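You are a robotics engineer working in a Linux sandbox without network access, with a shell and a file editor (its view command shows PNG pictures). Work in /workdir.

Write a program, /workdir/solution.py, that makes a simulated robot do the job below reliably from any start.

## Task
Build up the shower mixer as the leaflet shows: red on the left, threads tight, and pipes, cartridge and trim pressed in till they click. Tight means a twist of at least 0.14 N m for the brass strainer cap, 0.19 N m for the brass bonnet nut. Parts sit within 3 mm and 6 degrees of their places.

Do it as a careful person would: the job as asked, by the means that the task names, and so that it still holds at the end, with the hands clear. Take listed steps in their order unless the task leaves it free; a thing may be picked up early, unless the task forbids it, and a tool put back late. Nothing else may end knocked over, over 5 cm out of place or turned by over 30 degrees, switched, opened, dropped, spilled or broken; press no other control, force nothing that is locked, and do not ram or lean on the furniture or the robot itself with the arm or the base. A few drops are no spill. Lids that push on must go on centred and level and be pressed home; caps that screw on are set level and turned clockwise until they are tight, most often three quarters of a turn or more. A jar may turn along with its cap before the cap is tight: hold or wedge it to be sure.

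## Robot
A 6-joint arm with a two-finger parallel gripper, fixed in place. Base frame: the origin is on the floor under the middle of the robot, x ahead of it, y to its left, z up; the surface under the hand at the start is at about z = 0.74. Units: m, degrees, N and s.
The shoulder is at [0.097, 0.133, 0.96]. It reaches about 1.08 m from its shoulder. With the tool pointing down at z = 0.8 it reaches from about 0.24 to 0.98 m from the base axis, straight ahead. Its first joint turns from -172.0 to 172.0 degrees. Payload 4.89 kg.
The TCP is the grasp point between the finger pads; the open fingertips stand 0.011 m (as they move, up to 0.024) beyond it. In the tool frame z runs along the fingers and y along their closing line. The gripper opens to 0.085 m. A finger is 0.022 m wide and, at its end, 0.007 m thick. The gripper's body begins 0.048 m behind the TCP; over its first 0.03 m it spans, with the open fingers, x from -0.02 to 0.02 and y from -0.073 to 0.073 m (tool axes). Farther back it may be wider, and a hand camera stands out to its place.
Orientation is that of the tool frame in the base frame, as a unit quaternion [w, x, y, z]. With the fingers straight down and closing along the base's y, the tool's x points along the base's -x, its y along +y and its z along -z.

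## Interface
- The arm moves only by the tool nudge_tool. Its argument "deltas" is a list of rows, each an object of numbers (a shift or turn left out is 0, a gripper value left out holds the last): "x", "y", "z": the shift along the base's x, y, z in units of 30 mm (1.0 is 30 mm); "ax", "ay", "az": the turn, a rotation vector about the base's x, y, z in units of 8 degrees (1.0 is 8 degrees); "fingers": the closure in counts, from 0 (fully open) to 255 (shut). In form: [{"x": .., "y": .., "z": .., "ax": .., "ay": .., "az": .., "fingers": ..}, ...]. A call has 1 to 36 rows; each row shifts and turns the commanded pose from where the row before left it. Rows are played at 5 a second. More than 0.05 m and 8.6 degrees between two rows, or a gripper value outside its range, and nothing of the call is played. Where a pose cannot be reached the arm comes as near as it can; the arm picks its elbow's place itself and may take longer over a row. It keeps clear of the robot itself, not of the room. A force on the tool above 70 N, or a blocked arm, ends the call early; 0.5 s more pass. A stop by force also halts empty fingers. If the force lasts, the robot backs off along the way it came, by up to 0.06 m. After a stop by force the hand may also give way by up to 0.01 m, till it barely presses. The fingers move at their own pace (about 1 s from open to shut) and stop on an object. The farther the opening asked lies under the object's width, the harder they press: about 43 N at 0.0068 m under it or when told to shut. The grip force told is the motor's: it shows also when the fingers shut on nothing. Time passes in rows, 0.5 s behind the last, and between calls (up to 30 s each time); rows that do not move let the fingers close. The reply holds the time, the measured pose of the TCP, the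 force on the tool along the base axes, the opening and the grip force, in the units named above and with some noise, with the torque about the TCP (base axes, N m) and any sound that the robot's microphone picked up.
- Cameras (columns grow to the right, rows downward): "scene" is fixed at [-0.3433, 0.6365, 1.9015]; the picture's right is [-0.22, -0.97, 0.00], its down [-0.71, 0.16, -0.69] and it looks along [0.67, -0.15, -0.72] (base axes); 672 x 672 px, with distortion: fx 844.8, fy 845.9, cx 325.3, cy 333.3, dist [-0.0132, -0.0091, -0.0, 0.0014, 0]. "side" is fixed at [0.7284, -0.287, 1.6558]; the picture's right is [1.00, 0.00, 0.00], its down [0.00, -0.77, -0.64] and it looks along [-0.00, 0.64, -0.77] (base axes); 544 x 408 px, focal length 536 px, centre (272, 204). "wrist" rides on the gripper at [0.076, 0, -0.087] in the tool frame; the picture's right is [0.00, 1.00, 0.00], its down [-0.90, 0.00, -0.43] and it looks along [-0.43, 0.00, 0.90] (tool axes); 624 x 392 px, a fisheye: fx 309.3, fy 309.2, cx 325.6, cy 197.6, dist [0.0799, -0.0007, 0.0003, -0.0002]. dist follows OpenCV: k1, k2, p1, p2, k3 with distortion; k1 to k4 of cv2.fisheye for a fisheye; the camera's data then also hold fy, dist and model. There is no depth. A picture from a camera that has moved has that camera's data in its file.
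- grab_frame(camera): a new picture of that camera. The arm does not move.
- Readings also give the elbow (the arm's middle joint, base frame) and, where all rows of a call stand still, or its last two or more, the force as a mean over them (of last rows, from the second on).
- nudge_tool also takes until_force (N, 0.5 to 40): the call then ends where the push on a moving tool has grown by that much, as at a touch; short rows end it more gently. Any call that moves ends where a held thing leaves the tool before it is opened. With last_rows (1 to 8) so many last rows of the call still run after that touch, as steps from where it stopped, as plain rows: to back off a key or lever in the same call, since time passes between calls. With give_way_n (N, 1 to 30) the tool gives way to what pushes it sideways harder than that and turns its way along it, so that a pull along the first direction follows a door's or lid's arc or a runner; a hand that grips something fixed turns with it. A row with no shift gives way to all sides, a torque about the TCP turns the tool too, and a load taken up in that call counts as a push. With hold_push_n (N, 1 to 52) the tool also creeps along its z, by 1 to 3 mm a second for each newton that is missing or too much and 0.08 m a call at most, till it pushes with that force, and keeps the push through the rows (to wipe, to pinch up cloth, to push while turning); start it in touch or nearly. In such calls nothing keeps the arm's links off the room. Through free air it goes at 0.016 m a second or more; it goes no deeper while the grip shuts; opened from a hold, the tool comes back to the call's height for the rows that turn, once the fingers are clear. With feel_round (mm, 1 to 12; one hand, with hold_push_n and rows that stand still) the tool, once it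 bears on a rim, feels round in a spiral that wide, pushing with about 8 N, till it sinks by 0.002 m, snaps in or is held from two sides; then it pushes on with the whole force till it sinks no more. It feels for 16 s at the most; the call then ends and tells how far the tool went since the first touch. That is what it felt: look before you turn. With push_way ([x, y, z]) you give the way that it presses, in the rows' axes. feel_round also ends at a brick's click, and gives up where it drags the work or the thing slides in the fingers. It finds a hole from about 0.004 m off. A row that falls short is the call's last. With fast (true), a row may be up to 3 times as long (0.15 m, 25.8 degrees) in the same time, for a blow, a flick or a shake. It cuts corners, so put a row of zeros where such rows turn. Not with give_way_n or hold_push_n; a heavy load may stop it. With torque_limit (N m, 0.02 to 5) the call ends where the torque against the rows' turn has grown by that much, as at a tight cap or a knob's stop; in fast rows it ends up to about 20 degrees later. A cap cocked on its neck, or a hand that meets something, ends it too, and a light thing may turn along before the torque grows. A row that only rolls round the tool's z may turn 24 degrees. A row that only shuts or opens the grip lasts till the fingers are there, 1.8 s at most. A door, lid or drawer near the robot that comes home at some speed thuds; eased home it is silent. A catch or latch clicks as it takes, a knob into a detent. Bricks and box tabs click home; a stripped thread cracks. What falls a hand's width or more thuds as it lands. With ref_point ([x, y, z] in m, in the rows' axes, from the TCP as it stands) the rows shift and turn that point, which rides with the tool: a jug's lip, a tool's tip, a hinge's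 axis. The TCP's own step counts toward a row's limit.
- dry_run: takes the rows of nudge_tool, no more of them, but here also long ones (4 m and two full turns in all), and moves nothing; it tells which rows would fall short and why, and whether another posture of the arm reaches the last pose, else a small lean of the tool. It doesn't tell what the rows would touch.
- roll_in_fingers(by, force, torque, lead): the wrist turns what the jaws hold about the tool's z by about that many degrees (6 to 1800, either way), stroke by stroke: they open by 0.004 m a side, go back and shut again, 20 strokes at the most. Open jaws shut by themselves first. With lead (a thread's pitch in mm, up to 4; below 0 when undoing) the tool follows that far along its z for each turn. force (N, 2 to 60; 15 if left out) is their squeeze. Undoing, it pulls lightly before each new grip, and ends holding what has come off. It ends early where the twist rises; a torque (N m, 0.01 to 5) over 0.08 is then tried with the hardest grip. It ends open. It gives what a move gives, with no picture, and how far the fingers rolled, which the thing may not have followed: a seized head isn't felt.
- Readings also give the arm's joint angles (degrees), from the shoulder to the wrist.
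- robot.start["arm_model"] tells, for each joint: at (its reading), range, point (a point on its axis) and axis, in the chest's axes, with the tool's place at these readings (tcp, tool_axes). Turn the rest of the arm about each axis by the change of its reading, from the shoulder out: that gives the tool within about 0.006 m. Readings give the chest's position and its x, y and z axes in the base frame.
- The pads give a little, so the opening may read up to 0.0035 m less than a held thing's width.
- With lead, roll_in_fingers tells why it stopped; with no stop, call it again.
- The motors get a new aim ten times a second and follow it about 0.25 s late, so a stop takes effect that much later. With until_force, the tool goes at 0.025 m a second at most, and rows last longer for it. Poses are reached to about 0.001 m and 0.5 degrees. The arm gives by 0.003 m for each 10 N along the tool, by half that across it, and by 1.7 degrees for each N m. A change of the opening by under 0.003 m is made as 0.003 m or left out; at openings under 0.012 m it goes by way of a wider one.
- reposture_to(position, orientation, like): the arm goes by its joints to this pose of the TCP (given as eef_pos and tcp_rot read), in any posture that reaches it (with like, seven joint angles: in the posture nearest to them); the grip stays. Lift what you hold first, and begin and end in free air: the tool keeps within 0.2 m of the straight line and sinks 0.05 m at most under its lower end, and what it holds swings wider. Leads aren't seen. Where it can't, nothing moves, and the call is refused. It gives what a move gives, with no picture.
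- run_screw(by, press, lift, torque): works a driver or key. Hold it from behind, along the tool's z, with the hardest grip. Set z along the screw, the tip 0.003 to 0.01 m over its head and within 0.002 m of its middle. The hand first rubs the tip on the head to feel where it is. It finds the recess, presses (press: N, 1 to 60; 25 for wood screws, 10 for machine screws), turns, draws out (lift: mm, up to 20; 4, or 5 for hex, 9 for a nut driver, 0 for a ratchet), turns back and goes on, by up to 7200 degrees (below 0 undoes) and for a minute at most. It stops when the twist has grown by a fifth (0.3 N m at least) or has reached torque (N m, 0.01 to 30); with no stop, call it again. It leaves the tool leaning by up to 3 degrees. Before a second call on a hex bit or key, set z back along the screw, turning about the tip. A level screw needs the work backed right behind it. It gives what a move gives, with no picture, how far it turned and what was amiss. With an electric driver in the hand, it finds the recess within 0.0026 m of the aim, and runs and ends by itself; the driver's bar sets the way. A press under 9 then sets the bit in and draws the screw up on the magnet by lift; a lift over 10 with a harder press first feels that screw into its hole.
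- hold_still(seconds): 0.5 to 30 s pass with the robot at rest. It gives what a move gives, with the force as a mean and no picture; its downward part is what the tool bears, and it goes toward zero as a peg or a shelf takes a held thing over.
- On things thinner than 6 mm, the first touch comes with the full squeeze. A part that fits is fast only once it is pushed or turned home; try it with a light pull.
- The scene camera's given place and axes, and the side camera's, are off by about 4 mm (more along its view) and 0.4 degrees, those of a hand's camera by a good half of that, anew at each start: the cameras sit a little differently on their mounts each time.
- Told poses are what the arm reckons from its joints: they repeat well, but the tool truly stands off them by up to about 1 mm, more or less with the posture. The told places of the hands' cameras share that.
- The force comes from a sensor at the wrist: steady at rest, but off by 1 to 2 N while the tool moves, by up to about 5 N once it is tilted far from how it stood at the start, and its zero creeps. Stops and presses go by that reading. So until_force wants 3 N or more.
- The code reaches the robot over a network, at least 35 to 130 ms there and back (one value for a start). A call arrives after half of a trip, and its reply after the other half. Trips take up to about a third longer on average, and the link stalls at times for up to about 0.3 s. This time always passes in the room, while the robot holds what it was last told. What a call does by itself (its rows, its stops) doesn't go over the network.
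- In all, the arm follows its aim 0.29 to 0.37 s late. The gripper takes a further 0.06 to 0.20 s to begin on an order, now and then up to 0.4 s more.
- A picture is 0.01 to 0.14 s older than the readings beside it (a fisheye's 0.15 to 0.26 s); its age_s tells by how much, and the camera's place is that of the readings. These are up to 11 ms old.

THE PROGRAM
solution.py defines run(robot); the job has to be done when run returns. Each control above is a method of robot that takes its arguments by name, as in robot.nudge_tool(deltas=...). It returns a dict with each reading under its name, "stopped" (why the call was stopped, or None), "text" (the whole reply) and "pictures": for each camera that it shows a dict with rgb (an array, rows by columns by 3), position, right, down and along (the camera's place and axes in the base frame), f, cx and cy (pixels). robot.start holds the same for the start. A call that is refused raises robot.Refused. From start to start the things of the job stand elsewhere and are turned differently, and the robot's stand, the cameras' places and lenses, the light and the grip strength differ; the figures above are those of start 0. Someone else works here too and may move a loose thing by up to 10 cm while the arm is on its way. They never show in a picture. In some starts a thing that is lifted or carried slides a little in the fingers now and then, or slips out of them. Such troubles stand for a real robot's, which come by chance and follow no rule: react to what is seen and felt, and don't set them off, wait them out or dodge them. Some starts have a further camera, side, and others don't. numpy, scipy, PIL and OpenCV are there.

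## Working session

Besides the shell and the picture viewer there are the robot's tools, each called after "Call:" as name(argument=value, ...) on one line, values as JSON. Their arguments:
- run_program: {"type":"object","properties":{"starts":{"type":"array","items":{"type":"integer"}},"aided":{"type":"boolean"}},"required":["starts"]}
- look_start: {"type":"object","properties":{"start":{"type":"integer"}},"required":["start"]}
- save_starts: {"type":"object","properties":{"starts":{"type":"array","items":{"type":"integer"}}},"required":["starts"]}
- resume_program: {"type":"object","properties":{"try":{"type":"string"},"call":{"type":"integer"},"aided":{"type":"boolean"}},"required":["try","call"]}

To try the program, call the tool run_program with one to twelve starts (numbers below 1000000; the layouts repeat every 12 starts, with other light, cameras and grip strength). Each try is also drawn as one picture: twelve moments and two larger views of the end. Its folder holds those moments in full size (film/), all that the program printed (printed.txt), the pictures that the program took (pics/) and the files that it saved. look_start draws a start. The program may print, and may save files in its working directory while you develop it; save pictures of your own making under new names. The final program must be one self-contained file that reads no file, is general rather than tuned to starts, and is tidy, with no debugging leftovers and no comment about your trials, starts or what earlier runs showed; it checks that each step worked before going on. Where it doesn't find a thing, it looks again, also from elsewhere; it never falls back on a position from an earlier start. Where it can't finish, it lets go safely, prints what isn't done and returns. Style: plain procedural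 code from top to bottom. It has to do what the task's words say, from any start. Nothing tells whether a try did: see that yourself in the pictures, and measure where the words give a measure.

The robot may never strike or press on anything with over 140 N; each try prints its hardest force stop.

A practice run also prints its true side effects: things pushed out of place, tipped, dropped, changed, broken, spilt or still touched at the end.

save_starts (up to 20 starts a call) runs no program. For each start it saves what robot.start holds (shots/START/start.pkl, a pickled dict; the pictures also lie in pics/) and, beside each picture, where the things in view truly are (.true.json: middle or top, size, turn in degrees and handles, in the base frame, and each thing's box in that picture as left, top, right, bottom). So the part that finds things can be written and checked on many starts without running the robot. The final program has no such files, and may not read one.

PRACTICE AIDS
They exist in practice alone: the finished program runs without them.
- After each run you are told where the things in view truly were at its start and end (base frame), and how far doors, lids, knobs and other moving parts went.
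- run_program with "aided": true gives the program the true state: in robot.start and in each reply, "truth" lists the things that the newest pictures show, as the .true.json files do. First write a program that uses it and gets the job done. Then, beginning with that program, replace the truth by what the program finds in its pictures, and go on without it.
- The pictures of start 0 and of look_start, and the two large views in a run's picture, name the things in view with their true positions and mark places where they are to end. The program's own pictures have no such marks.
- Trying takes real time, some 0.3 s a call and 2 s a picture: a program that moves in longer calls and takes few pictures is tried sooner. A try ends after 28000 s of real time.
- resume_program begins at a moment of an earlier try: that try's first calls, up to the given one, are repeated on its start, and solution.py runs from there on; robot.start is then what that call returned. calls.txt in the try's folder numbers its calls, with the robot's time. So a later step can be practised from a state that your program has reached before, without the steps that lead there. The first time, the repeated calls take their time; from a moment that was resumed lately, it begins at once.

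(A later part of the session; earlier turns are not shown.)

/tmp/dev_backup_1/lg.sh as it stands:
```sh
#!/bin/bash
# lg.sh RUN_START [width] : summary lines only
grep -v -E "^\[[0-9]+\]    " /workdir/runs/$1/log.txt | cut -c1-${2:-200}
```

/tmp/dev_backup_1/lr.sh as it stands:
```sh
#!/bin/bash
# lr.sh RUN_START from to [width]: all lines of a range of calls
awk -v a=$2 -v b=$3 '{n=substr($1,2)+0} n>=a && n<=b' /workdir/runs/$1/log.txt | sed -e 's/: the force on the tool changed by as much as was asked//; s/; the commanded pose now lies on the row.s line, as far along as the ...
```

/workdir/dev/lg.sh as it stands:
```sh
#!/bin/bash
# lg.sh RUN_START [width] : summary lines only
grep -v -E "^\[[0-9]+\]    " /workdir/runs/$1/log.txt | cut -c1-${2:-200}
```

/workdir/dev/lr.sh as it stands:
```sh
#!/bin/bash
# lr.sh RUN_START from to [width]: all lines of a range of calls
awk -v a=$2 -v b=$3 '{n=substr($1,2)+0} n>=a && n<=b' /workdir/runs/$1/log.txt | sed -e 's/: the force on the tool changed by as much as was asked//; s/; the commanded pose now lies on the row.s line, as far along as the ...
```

```bash
cd /workdir/dev; ./lr.sh 025_start78 500 540 150 | cut -c1-190; 
```

```text
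[500]  n2 t 1069.4 [-338.8,-46.7,32.6] F [0.7,-1.2,-0.1] Mz 0.04 op 66.8 0.1 q7 -2.9
[501]  n6 t 1071.3 [-330.5,-77.6,94.8] F [0.8,-0.1,-0.5] Mz 0.06 op 66.8 0.1 q7 -3.0
[501] PICK plate [-341,-40,10] tilt 0 roll -18
[502]  n9 t 1076.1 [-340.4,-40.0,89.8] F [-0.0,-0.2,1.0] Mz 0.04 op 66.8 0.1 q7 -17.6
[503]    pic 503
[503] refine plate q 0.89 moved 0.5mm 0.4deg true-own [-0.6,-0.2,0.4] tilt 0 dyaw 0.2
[504]  n2 t 1077.3 [-340.5,-39.5,89.7] F [-0.4,0.1,0.7] Mz 0.03 op 66.8 0.0 q7 -17.6
[505]  n13 until_force=7 t 1080.6 [-340.9,-39.4,30.3] F [0.1,-0.6,1.5] Mz 0.04 op 66.8 0.1 q7 -17.6
[506]  n2 t 1082.3 [-341.0,-39.5,30.5] F [-0.0,-0.8,1.9] Mz 0.12 op 56.7 59.5 q7 -17.6
[507]  n4 until_force=15 t 1083.8 [-340.6,-39.7,38.0] F [0.2,-0.2,-1.1] Mz 0.03 op 56.7 59.5 q7 -17.6
[508]  n30 t 1090.6 [0.9,0.9,198.1] F [-0.7,-0.2,-0.8] Mz 0.04 op 56.7 59.0 q7 74.8
[509]    pic 509
[509] grip plate q 0.80 seen [0.1,-0.0,3.3] [-0.0,0.3,-2.1] taken [0.0,0.0,0.0] true-own [0.7,-0.5,4.0] tilt 0 dyaw 0.1
[509] FORCED SKEW -9.0 [True]
[510]  n2 t 1091.8 [0.9,0.9,198.6] F [-0.7,-0.3,-0.6] Mz 0.03 op 56.7 59.0 q7 67.8
[511]  n3 t 1093.2 [0.3,-0.1,197.3] F [0.0,-0.4,-0.7] Mz 0.04 op 56.7 59.2 q7 67.7
[512]  n3 t 1094.5 [0.2,-0.1,197.9] F [-0.6,-0.1,-1.3] Mz 0.04 op 56.7 59.1 q7 67.7
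[513]    . hold_s seconds=0.5 t 1095.6 [0.2,-0.1,197.9] F [-0.6,0.0,-1.2] Mz 0.04 op 56.7 59.5 q7 67.7
[514]  n31 until_force=7 t 1102.3 [0.6,0.0,143.0] F [-1.1,0.8,1.5] Mz 0.03 op 56.7 59.4 q7 67.7 stopped in row 31
[515]    . hold_s seconds=0.5 t 1103.3 [0.6,-0.1,143.0] F [-0.9,0.6,1.1] Mz 0.03 op 56.7 59.2 q7 67.7
[516]  n3 hold_push_n=10 feel_round=4 push_way=[-0.0,-0.0,-1.0] t 1120.6 [1.0,0.8,142.5] F [-0.8,0.3,6.6] Mz 0.02 op 56.7 59.3 q7 67.0 the tool went s
[517]    . hold_s seconds=0.5 t 1121.7 [1.0,0.8,142.5] F [-3.3,-4.3,8.7] Mz 0.03 op 56.7 58.9 q7 66.9
[518]  n2 t 1122.8 [1.1,0.7,142.6] F [-3.5,-2.3,0.6] Mz 0.04 op 56.7 59.0 q7 66.9
[519]    . hold_s seconds=0.5 t 1123.8 [1.2,0.6,142.6] F [-3.5,-2.0,0.6] Mz 0.04 op 56.7 58.9 q7 66.9
[520]  n4 until_force=7 t 1125.3 [1.2,0.6,142.5] F [-4.3,-3.0,6.1] Mz 0.03 op 56.7 59.5 q7 66.9
[521]    . hold_s seconds=0.5 t 1126.4 [1.2,0.6,142.5] F [-4.2,-2.8,6.0] Mz 0.03 op 56.7 58.5 q7 66.9
[522]  n2 t 1127.5 [1.2,0.6,142.5] F [-4.2,-2.2,2.3] Mz 0.03 op 56.7 58.8 q7 66.9
[523]    . hold_s seconds=0.5 t 1128.6 [1.2,0.6,142.5] F [-3.9,-2.1,2.3] Mz 0.04 op 56.7 58.4 q7 66.9
[524]  n2 t 1129.7 [1.2,0.9,142.8] F [-3.1,-4.0,0.4] Mz 0.02 op 56.7 58.4 q7 66.9
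[525]    . hold_s seconds=0.5 t 1130.7 [1.2,0.9,142.8] F [-3.2,-3.7,0.4] Mz 0.03 op 56.7 59.1 q7 66.9
[526]  n3 hold_push_n=10 feel_round=4 push_way=[-0.0,-0.0,-1.0] t 1136.0 [0.7,-0.4,142.9] F [-2.2,-2.4,6.8] Mz 0.03 op 56.7 59.0 q7 66.3 the tool went
[527]    . hold_s seconds=0.5 t 1137.0 [0.7,-0.4,143.1] F [0.1,1.5,-1.0] Mz 0.03 op 56.7 58.7 q7 66.3
[528]  n4 until_force=7 t 1138.5 [0.9,-0.3,142.7] F [-0.2,0.4,0.9] Mz 0.02 op 56.7 58.9 q7 66.3 stopped in row 4
[529]    . hold_s seconds=0.5 t 1139.5 [0.8,-0.2,142.7] F [0.2,0.4,0.9] Mz 0.03 op 56.7 59.3 q7 66.3
[530]  n3 hold_push_n=10 feel_round=4 push_way=[-0.0,-0.0,-1.0] t 1156.8 [0.6,1.1,142.6] F [-0.9,-0.6,6.8] Mz 0.02 op 56.7 59.0 q7 65.3 the tool went 
[531]    . hold_s seconds=0.5 t 1157.9 [0.6,1.1,142.6] F [3.4,-7.5,7.6] Mz 0.03 op 56.7 59.1 q7 65.3
[532]  n2 t 1159.0 [0.4,1.1,143.0] F [4.0,-4.9,0.7] Mz 0.03 op 56.7 58.8 q7 65.5
[533]    . hold_s seconds=0.5 t 1160.1 [0.4,1.1,143.0] F [4.0,-5.2,0.7] Mz 0.04 op 56.7 58.9 q7 65.5
[534]  n4 until_force=7 t 1161.6 [0.6,0.9,142.7] F [0.8,-1.8,0.8] Mz 0.04 op 56.7 59.3 q7 65.3 stopped in row 4
[535]    . hold_s seconds=0.5 t 1162.6 [0.6,0.9,142.7] F [0.8,-1.8,0.8] Mz 0.03 op 56.7 59.2 q7 65.3
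[536]  n3 hold_push_n=10 feel_round=4 push_way=[-0.0,-0.0,-1.0] t 1167.1 [1.2,-0.3,142.9] F [-0.0,-1.6,6.2] Mz 0.05 op 56.7 58.9 q7 64.5 the tool went
[537]    . hold_s seconds=0.5 t 1168.1 [1.2,-0.3,142.9] F [-1.0,1.5,-1.3] Mz 0.03 op 56.7 59.0 q7 64.5
[537] PRINT Fitting the plate: the plate does not go in.
[538]  n15 until_force=40 t 1171.8 [1.4,-1.0,196.9] F [0.8,-0.1,-2.0] Mz 0.02 op 56.7 58.9 q7 64.5
[538] PUT [80,-220,0] tilt 0
[539]  n24 t 1177.6 [80.7,-219.8,49.4] F [0.3,0.4,-0.4] Mz 0.04 op 56.7 59.3 q7 54.6
[540]  n3 t 1178.9 [80.7,-219.8,49.7] F [0.2,0.1,-1.2] Mz 0.03 op 56.7 58.6 q7 54.3
```

```bash
cd /workdir/dev; ./lg.sh 025_start82 170 | awk '{n=substr($1,2)+0} n<420 || n>825' | cut -c1-170 | grep -v "^\[[0-9]*\] slid"; grep "70 N" ../runs/025_start82/log.txt | cut -c1-200
```

```text
[8] body [0.5025 0.5017 0.74  ] -45.13443521237853 0.79 [1.3, -1.5, -2.5]
[32] SURVEY missing [] found [] []
[32] PICK strainer [-171, 150, 20] tilt 0 roll 6
[34] refine strainer q 0.97 moved 0.5mm 0.0deg true-own [-0.3, 0.8, 0.0] tilt 0
[42] grip strainer q 0.43 seen [-0.7, 0.0, 0.8] [0.5, 0.3, -0.1] taken [0.0, 0.0, 0.0] true-own [-0.1, 0.3, 0.3] tilt 1
[53] FELT strainer -0.6 fast False t 116
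[53] PICK strainer [249, 131, 20] tilt 0 roll 6
[55] refine strainer q 0.97 moved 0.3mm 0.0deg true-own [-0.4, 0.3, 0.0] tilt 0
[61] PRINT Fitting the strainer: the strainer slipped out of the fingers.
[87] SURVEY missing [] found [('strainer', [137, 164, 7], 90)] []
[95] EXAM strainer [136, 164, 8] tilt 90 q 0.80 true-own [-0.1, -0.7, -0.5] tilt 90
[95] PICK strainer [136, 164, 8] tilt 14 roll 41
[97] refine strainer q 0.81 moved 0.2mm 0.2deg true-own [0.8, 0.1, -0.8] tilt 90
[103] PUT [318, 8, 8] tilt 90
[117] EXAM strainer [300, -1, 8] tilt 90 q 0.79 true-own [-0.4, 0.1, 0.5] tilt 90
[117] PICK strainer [300, -1, 8] tilt 40 roll 36
[119] refine strainer q 0.57 moved 1.4mm 0.5deg true-own [1.6, -0.1, -0.9] tilt 90
[124] PUT [320, 0, 0] tilt 0
[139] EXAM strainer [321, 0, 20] tilt 0 q 0.74 true-own [-0.1, -0.3, 0.0] tilt 0
[139] PICK strainer [321, 0, 20] tilt 0 roll -4
[141] refine strainer q 0.97 moved 0.4mm 0.0deg true-own [-0.5, 0.5, -0.0] tilt 0
[147] PRINT Fitting the strainer: the strainer slipped out of the fingers.
[153] FELT strainer None fast False t 345
[177] SURVEY missing [] found [('strainer', [138, 0, 20], 0)] []
[185] EXAM strainer [137, 0, 20] tilt 0 q 0.72 true-own [0.4, -0.7, 0.0] tilt 0
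[185] PICK strainer [137, 0, 20] tilt 0 roll 66
[187] refine strainer q 0.27 moved 0.1mm 0.0deg true-own [0.9, 0.3, -0.0] tilt 0
[192] PUT [200, -100, 0] tilt 0
[199] PICK strainer [201, -100, 20] tilt 0 roll -4
[201] refine strainer q 0.97 moved 0.3mm 0.0deg true-own [-1.0, 0.6, 0.0] tilt 0
[208] grip strainer q 0.37 seen [-0.3, -0.0, 0.5] [0.1, -0.0, -0.1] taken [0.0, -0.0, 0.0] true-own [-0.3, 0.7, 0.2] tilt 0
[224] FELT strainer -0.6 fast False t 487
[224] PICK cap [-388, 6, 13] tilt 0 roll 5
[226] refine cap q 0.72 moved 0.5mm 1.7deg true-own [0.8, 0.6, -0.0] tilt 0
[232] grip cap q 0.61 seen [1.2, 0.0, -1.7] [0.1, -0.4, -0.0] taken [0.0, 0.0, 0.0] true-own [-0.3, -0.4, 0.3] tilt 0
[263] screwed True peak 0.2
[268] FELT cap -0.1 fast True t 599
[268] PICK cap [332, -98, 13] tilt 0 roll 5
[270] refine cap q 0.71 moved 0.1mm 0.1deg true-own [-0.4, 0.7, -0.0] tilt 0
[276] PRINT Fitting the cap: the cap slipped out of the fingers.
[302] SURVEY missing [] found [('cap', [248, -70, 15], 90)] []
[310] EXAM cap [249, -70, 13] tilt 0 q 0.79 true-own [0.8, -0.2, 0.0] tilt 0
[310] PICK cap [249, -70, 13] tilt 0 roll -3
[312] refine cap q 0.86 moved 0.4mm 0.1deg true-own [-0.1, 0.6, 0.0] tilt 0
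[319] grip cap q 0.45 seen [5.6, -0.1, -10.4] [-6.9, 2.3, -0.1] taken [5.6, -0.1, -10.4] true-own [-5.3, 1.0, 10.9] tilt 0
[345] PRINT Fitting the cap: the cap does not go in.
[346] PUT [180, -120, 0] tilt 0
[362] EXAM cap [178, -123, 13] tilt 0 q 0.72 true-own [-0.2, -0.6, 0.0] tilt 0
[362] PICK cap [178, -123, 13] tilt 0 roll 5
[364] refine cap q 0.70 moved 0.4mm 1.7deg true-own [1.0, 0.2, 0.0] tilt 0
[372] grip cap q 0.19 seen [-3.9, -2.8, -0.5] [2.2, -1.1, -0.1] taken [0.0, 0.0, 0.0] true-own [0.9, -0.4, -0.2] tilt 0
[406] screwed True peak 0.22
[411] FELT cap -0.2 fast True t 942
[411] PICK red pipe [-209, 22, 7] tilt 0 roll 89
[413] refine red pipe q 0.69 moved 0.5mm 0.4deg true-own [1.0, -0.4, -0.6] tilt 90
[826] skew lever 0.2 true-own [-0.1, -0.2, -0.0] tilt 0 dyaw 1.1
[826] PICK button [29, -100, 8] tilt 40 roll -14
[828] refine button q 0.95 moved 1.3mm 0.0deg true-own [-1.6, -0.0, 1.3] tilt 0
[834] PRINT Fitting the button: the button slipped out of the fingers.
[860] SURVEY missing [] found [('button', [58, -84, 8], 0)] []
[868] EXAM button [56, -84, 11] tilt 45 q 0.77 true-own [0.7, 0.6, 1.0] tilt 45
[868] RAKE button [56, -84, 11] 45
[897] SURVEY missing [] found [('button', [67, -84, 8], 0)] []
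[905] EXAM button [66, -84, 11] tilt 45 q 0.73 true-own [0.9, 0.7, -0.0] tilt 45
[905] RAKE button [66, -84, 11] 45
[934] SURVEY missing [] found [('button', [95, -83, 8], 0)] []
[942] EXAM button [93, -84, 11] tilt 45 q 0.73 true-own [0.6, -0.0, -0.0] tilt 44
[942] RAKE button [93, -84, 11] 45
[971] SURVEY missing [] found [('button', [52, -103, 8], 0)] []
[979] EXAM button [52, -102, 11] tilt 45 q 0.86 true-own [0.7, -0.1, -0.0] tilt 45
[979] PICK button [52, -102, 11] tilt 40 roll -11
[981] refine button q 0.56 moved 0.7mm 0.9deg true-own [-1.1, 0.3, 0.5] tilt 45
[987] PUT [60, -160, 0] tilt 0
[1001] EXAM button [60, -160, 8] tilt 0 q 0.78 true-own [-0.5, -0.4, -0.0] tilt 0
[1001] PICK button [60, -160, 8] tilt 0 roll 5
[1003] refine button q 0.91 moved 0.7mm 0.0deg true-own [-0.4, 0.3, 0.0] tilt 0
[1012] grip button q 0.14 seen [-1.1, -1.1, -1.0] [-0.0, 0.4, -0.0] taken [0.0, 0.0, 0.0] true-own [-0.5, 0.6, 0.5] tilt 0
[1038] pressed button fast True short -0.5 peak 38
[1046] FELT button 0.7 fast True t 2202
[1047] done, real s 2052 sim 2204.2
[834]    . nudge_ n4 until_force=15 t 1758.5 [28.5, -113.6, 37.2] F [-0.8, -2.5, 0.0] Mz -0.11 op 0.0 60.3 q7 -13.6 stopped in row 3: the force on the tool passed its limit at 70 N (the readings are f
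```

```bash
cd /workdir; ls dev; wc -l dev/[a-g]_*.py
```

```text
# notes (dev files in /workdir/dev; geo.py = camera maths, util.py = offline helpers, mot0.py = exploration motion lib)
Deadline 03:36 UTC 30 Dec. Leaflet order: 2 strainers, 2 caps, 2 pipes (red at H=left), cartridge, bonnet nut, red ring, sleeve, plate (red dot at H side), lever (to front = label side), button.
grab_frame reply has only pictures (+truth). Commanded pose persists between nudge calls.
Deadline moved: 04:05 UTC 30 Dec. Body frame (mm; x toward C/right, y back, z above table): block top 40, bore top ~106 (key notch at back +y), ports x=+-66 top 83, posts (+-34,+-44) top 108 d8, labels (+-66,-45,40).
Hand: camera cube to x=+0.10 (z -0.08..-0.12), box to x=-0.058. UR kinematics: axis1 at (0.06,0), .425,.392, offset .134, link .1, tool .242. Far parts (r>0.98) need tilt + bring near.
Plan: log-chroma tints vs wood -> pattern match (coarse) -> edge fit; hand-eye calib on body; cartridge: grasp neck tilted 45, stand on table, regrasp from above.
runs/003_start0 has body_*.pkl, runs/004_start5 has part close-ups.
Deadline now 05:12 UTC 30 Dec
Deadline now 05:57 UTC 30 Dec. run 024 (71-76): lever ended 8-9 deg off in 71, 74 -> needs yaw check
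[29 Dec] skew_of (stripe/dots/handle scan), plate+lever pressed by fingertips after yaw check; run 025 (77-84, forced skew) all ok
a_geo.py
b_parts.py
build.sh
c_vis.py
cal5.pkl
d_arm.py
devtail.py
dims.py
e.py
e1.py
e2.py
e3.py
e4.py
e_world.py
ed.py
f_handle.py
g_fit.py
geo.py
levers.pkl
lg.sh
lib.py
lp.sh
lr.sh
mot0.py
old
onblock.py
state.py
t1.py
t10.py
t11.py
t12.py
t13.py
t14.py
t15.py
t16.py
t17.py
t18.py
t19.py
t2.py
t20.py
t21.py
t22.py
t23.py
t24.py
t25.py
t26.py
t27.py
t28.py
t29.py
t3.py
t30.py
t31.py
t32.py
t33.py
t34.py
t35.py
t4.py
t5.py
t6.py
t7.py
t8.py
t9.py
util.py
vis0.py
x1.py
x2.py
x3.py
x4.py
x5.py
x6.py
xdrop.py
xh.py
xover.py
xrake.py
xs.py
xskew.py
xwall.py
  122 dev/a_geo.py
  132 dev/b_parts.py
  219 dev/c_vis.py
  194 dev/d_arm.py
  261 dev/e_world.py
  263 dev/f_handle.py
  321 dev/g_fit.py
 1512 total
```

```bash
cd /workdir/dev; cat a_geo.py b_parts.py
```

```text
import functools
import itertools
import math

import cv2
import numpy as np
from scipy.spatial import ConvexHull
from scipy.spatial.transform import Rotation

MM = 0.001
TABLE = 0.74
UP = np.array([0.0, 0.0, 1.0])
ACROSS = np.array([0.0, 1.0, 0.0])


def unit(v):
    v = np.asarray(v, float)
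    return v / np.linalg.norm(v, axis=-1, keepdims=True)


def wrap(angle, period=360.0):
    return (angle + period / 2) % period - period / 2


def heading(angle):
    a = math.radians(angle)
    return np.array([math.cos(a), math.sin(a), 0.0])


def bearing(v):
    return math.degrees(math.atan2(v[1], v[0]))


def turn(axis, angle):
    return Rotation.from_rotvec(unit(axis) * math.radians(angle)).as_matrix()


def rotvec(rot):
    return np.degrees(Rotation.from_matrix(rot).as_rotvec())


def at_height(p, z):
    return np.array([p[0], p[1], z])


def pose(place=(0, 0, 0), axes=None):
    """The 4 x 4 matrix of a place and of axes (as columns)."""
    m = np.eye(4)
    m[:3, 3] = place
    if axes is not None:
        m[:3, :3] = axes
    return m


def upright(place, yaw):
    return pose(place, turn(UP, yaw))


def twist(angle):
    return upright((0, 0, 0), angle)


def apply(m, points):
    return np.asarray(points, float) @ m[:3, :3].T + m[:3, 3]


def shifted(m, shift):
    return pose(m[:3, 3] + shift, m[:3, :3])


def changed(m, change):
    """A pose shifted by change[:3] and turned about its own origin by the rotation vector change[3:]."""
    return pose(m[:3, 3] + change[:3], Rotation.from_rotvec(change[3:], degrees=True).as_matrix() @ m[:3, :3])


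def frame(x, z):
    """Axes with the given z, and with x as near to the given one as can be."""
    z = unit(z)
    x = unit(x - z * (x @ z))
    return np.column_stack([x, np.cross(z, x), z])


def camera_axes(pic):
    u, _, vt = np.linalg.svd(np.array([pic["right"], pic["down"], pic["along"]], float))
    return u @ vt


def project(pic, points):
    """Pixels of points given in the base frame."""
    p = (np.asarray(points, float) - pic["position"]) @ camera_axes(pic).T
    k = pic.get("dist")
    if pic.get("model") == "fisheye":
        r = np.maximum(np.hypot(p[..., 0], p[..., 1]), 1e-9)
        t = np.arctan2(r, p[..., 2])
        t2 = t * t
        s = t * (1 + t2 * (k[0] + t2 * (k[1] + t2 * (k[2] + t2 * k[3])))) / r
        s = np.where(t < 1.5, s, 10 / r)
        x, y = p[..., 0] * s, p[..., 1] * s
    else:
        z = np.maximum(p[..., 2], 1e-3)
        x, y = np.clip(p[..., 0] / z, -1.2, 1.2), np.clip(p[..., 1] / z, -1.2, 1.2)
        if k is not None:
            r2 = x * x + y * y
            s = 1 + r2 * (k[0] + r2 * (k[1] + r2 * k[4]))
            x, y = (x * s + 2 * k[2] * x * y + k[3] * (r2 + 2 * x * x),
                    y * s + k[2] * (r2 + 2 * y * y) + 2 * k[3] * x * y)
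    return np.stack([pic["cx"] + pic["f"] * x, pic["cy"] + pic.get("fy", pic["f"]) * y], -1)


def rays(pic, pixels):
    """Directions in the base frame along which pixels look."""
    px = np.asarray(pixels, float)
    lens = np.array([[pic["f"], 0, pic["cx"]], [0, pic.get("fy", pic["f"]), pic["cy"]], [0, 0, 1.0]])
    k = np.asarray(pic.get("dist", np.zeros(5)), float)
    undo = cv2.fisheye.undistortPoints if pic.get("model") == "fisheye" else cv2.undistortPoints
    xy = undo(px.reshape(-1, 1, 2).copy(), lens, k).reshape(px.shape)
    return unit(np.concatenate([xy, np.ones(px.shape[:-1] + (1,))], -1)) @ camera_axes(pic)


def on_level(pic, pixels, z):
    d = rays(pic, pixels)
    return pic["position"] + d * ((z - pic["position"][2]) / d[..., 2:])


# Shapes: convex solids, each a set of points, measured in millimetres from the middle of the part's foot.
# The body's x points to its cold side and its y to the back.

def disc(radius, z, x=0, y=0, n=48):
    a = np.arange(n) * 2 * math.pi / n
    return np.column_stack([x + radius * np.cos(a), y + radius * np.sin(a), np.full(n, z)]) * MM


def drum(*profile, x=0, y=0, n=48):
    return np.vstack([disc(radius, z, x, y, n) for radius, z in profile])


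def box(xs, ys, zs):
    return np.array([(x, y, z) for x in xs for y in ys for z in zs]) * MM


def tube(radius, half_length, yaw):
    return drum((radius, -half_length), (radius, half_length), n=12) @ frame(UP, heading(yaw)).T + INLET_HEIGHT * UP


INLET_HEIGHT = 0.0563
BLOCK = box((-110, 110), (-70, 70), (0, 38.4))
LABELS = [("red", box((-79, -57), (-57, -35), [38.4])), ("blue", box((57, 79), (-57, -35), [38.4]))]
POSTS = [drum((4, 46), (4, 107.1), x=x, y=y, n=24) for x in (-34, 34) for y in (-44, 44)]
CASTING = [tube(13.5, 128, 0), tube(14, 68, 90), box((-42, 42), (-52, 52), (38, 43)),
           drum((23, 40), (23, 88), (18.5, 105), n=12)] + [drum((14, 40), (14, 82), x=x, n=12) for x in (-66, 66)]
LEAFLET = [box((-210, 210), (14.1 * k, 193), (0, 26.5 * (k + 1))) for k in range(10)]

# The room that each part takes up.
PIPE = drum((7.5, 0), (7.5, 90))
BULK = {
    "strainer": [drum((7.5, 0), (7.5, 40))],
    "cap": [drum((17.4, 0), (17.4, 23.5), (15, 26), n=6) @ turn(UP, 30)],
    "red pipe": [PIPE],
    "blue pipe": [PIPE],
    "cartridge": [drum((12, 0), (13.4, 1.5), (13.4, 50)), drum((8.5, 50), (8.5, 87)), drum((4.7, 87), (4.7, 106))],
    "nut": [drum((21.7, 0), (21.7, 16.5), (20.2, 18))],
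    "ring": [drum((15, 0), (15, 12))],
    "sleeve": [drum((25, 0), (25, 60))],
    "plate": [drum((28, 0), (28, 20)), drum((85, 0), (85, 2), (28, 7))],
    "lever": [drum((21, 0), (21, 26), (17.5, 30)), box((21, 85), (-5.5, 5.5), (17, 24))],
    "button": [drum((13, 7), (13, 14.5), (11.5, 16)), drum((7.5, 0), (7.5, 7))],
}

# What the cameras see of each thing as it usually rests: solids with their tints.
LOOKS = {
    "body": [("brass", box((-126, 126), (-14, 14), [56]))] + LABELS,
    "ports": [("dark", disc(13.6, 105)), ("dark", disc(7.6, 82.1, -66)), ("dark", disc(7.6, 82.1, 66))] + LABELS,
    "leaflet": [("grey", box((-210, 210), (0, 12), [8]))],
    "strainer": [("white", drum((7.5, 30), (7.5, 40)))],
    "cap": [("brass", BULK["cap"][0])],
    "red pipe": [("red", PIPE)],
    "blue pipe": [("blue", PIPE)],
    "cartridge": list(zip(("white", "grey", "brass"), BULK["cartridge"])),
    "nut": [("brass", BULK["nut"][0])],
    "ring": [("red", BULK["ring"][0])],
    "sleeve": [("grey", disc(25, 60)), ("dark", disc(22.5, 60))],
    "plate": [("grey", disc(85, 2)), ("red", disc(11, 5, -57)), ("blue", disc(11, 5, 57))],
    "lever": [("grey", drum((21, 25), (17.5, 30))), ("grey", box((21, 85), (-5.5, 5.5), (19, 23)))],
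    "button": [("grey", BULK["button"][0])],
}
FALLEN_LOOKS = {
    "strainer": [("grey", BULK["strainer"][0])] + LOOKS["strainer"],
    "sleeve": [("chrome", drum((22.5, 0), (22.5, 60)))],
    "lever": [("chrome", solid) for solid in BULK["lever"]],
    "button": [("grey", solid) for solid in BULK["button"]],
}
# Edges within a part's outline that tell its two ends apart.
RIMS = {"strainer": [disc(7.5, 30)], "cap": [disc(12, 0)], "nut": [disc(10, 18), disc(18.5, 0)],
        "lever": [disc(8, 30), disc(17.5, 30), disc(5, 0), disc(21, 0)], "button": [disc(7.5, 0)]}
HOLES = {"nut": 10, "ring": 8.5, "sleeve": 22.5, "plate": 28, "lever": 8}

# Points on what tells which way a part is turned: the cartridge's blue stripe, the plate's dots, the lever's arm.
STRIPE = box([13.5], np.linspace(-1.2, 1.2, 5), range(20, 38, 3))
DOTS = [("red", disc(10, 5, -57)), ("blue", disc(10, 5, 57))]
HANDLE = box(range(28, 80, 2), [0], [23])
END_FOR_END = pose((0, 0, 0.09), turn((1, 0, 0), 180))

# The tilts at which each part can rest, the usual one first, and the score that a clear sight of it gets on the map.
TILTS = {"strainer": (0, 90, 180), "cap": (0, 90, 180), "red pipe": (90,), "blue pipe": (90,), "cartridge": (90, 0),
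         "nut": (0, 90, 180), "ring": (0, 90), "sleeve": (0, 90), "plate": (0,), "lever": (0, 90, -90, 180),
         "button": (0, 45, 90, 180)}
PAR = {"strainer": 0.78, "cap": 0.68, "red pipe": 0.82, "blue pipe": 0.82, "cartridge": 0.62, "nut": 0.68, "ring": 0.68,
       "sleeve": 0.3, "plate": 0.6, "lever": 0.5, "button": 0.82}
FALLEN_PAR = {"cartridge": 0.4, "sleeve": 0.52, "lever": 0.6}


def tilt_of(where):
    return math.degrees(math.acos(np.clip(where[2, 2], -1, 1)))


def looks_of(name, where):
    return FALLEN_LOOKS[name] if name in FALLEN_LOOKS and tilt_of(where) > 25 else LOOKS[name]


def par_of(name, where):
    return FALLEN_PAR.get(name, PAR[name]) if abs(tilt_of(where) - TILTS[name][0]) > 25 else PAR[name]


def centre_of(name):
    """The point half way up a part's axis."""
    return np.vstack(BULK[name])[:, 2].max() / 2 * UP


def resting(name, axes):
    """The pose in which a part with these axes rests on the level z = 0, with its centre over the origin."""
    return pose(at_height(-axes @ centre_of(name), -np.min(np.vstack(BULK[name]) @ axes[2])), axes)


def stances(name, tilt):
    """The poses in which a part can rest at this tilt, turned every way."""
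    axes = turn(ACROSS, tilt)
    if name == "lever":
        axes = turn(ACROSS, 10 * (abs(tilt) == 90)) @ turn((1, 0, 0), tilt)
    if tilt % 180:
        period = 180 if name in ("red pipe", "blue pipe", "ring", "sleeve") else 360
    else:
        period = {"cap": 60, "plate": 360, "lever": 360}.get(name, 1)
    return [resting(name, turn(UP, yaw) @ axes) for yaw in range(0, period, 6)]


def cloud(solids, step=0.006):
    """Points that fill the solids."""
    points = list(solids)
    for solid in solids:
        ticks = [np.linspace(low, high, 2 + int((high - low) / step)) for low, high in zip(solid.min(0), solid.max(0))]
        grid = np.stack(np.meshgrid(*ticks), -1).reshape(-1, 3)
        faces = ConvexHull(solid).equations
        points.append(grid[np.max(grid @ faces[:, :3].T + faces[:, 3], 1) < 1e-6])
    return np.vstack(points)
```

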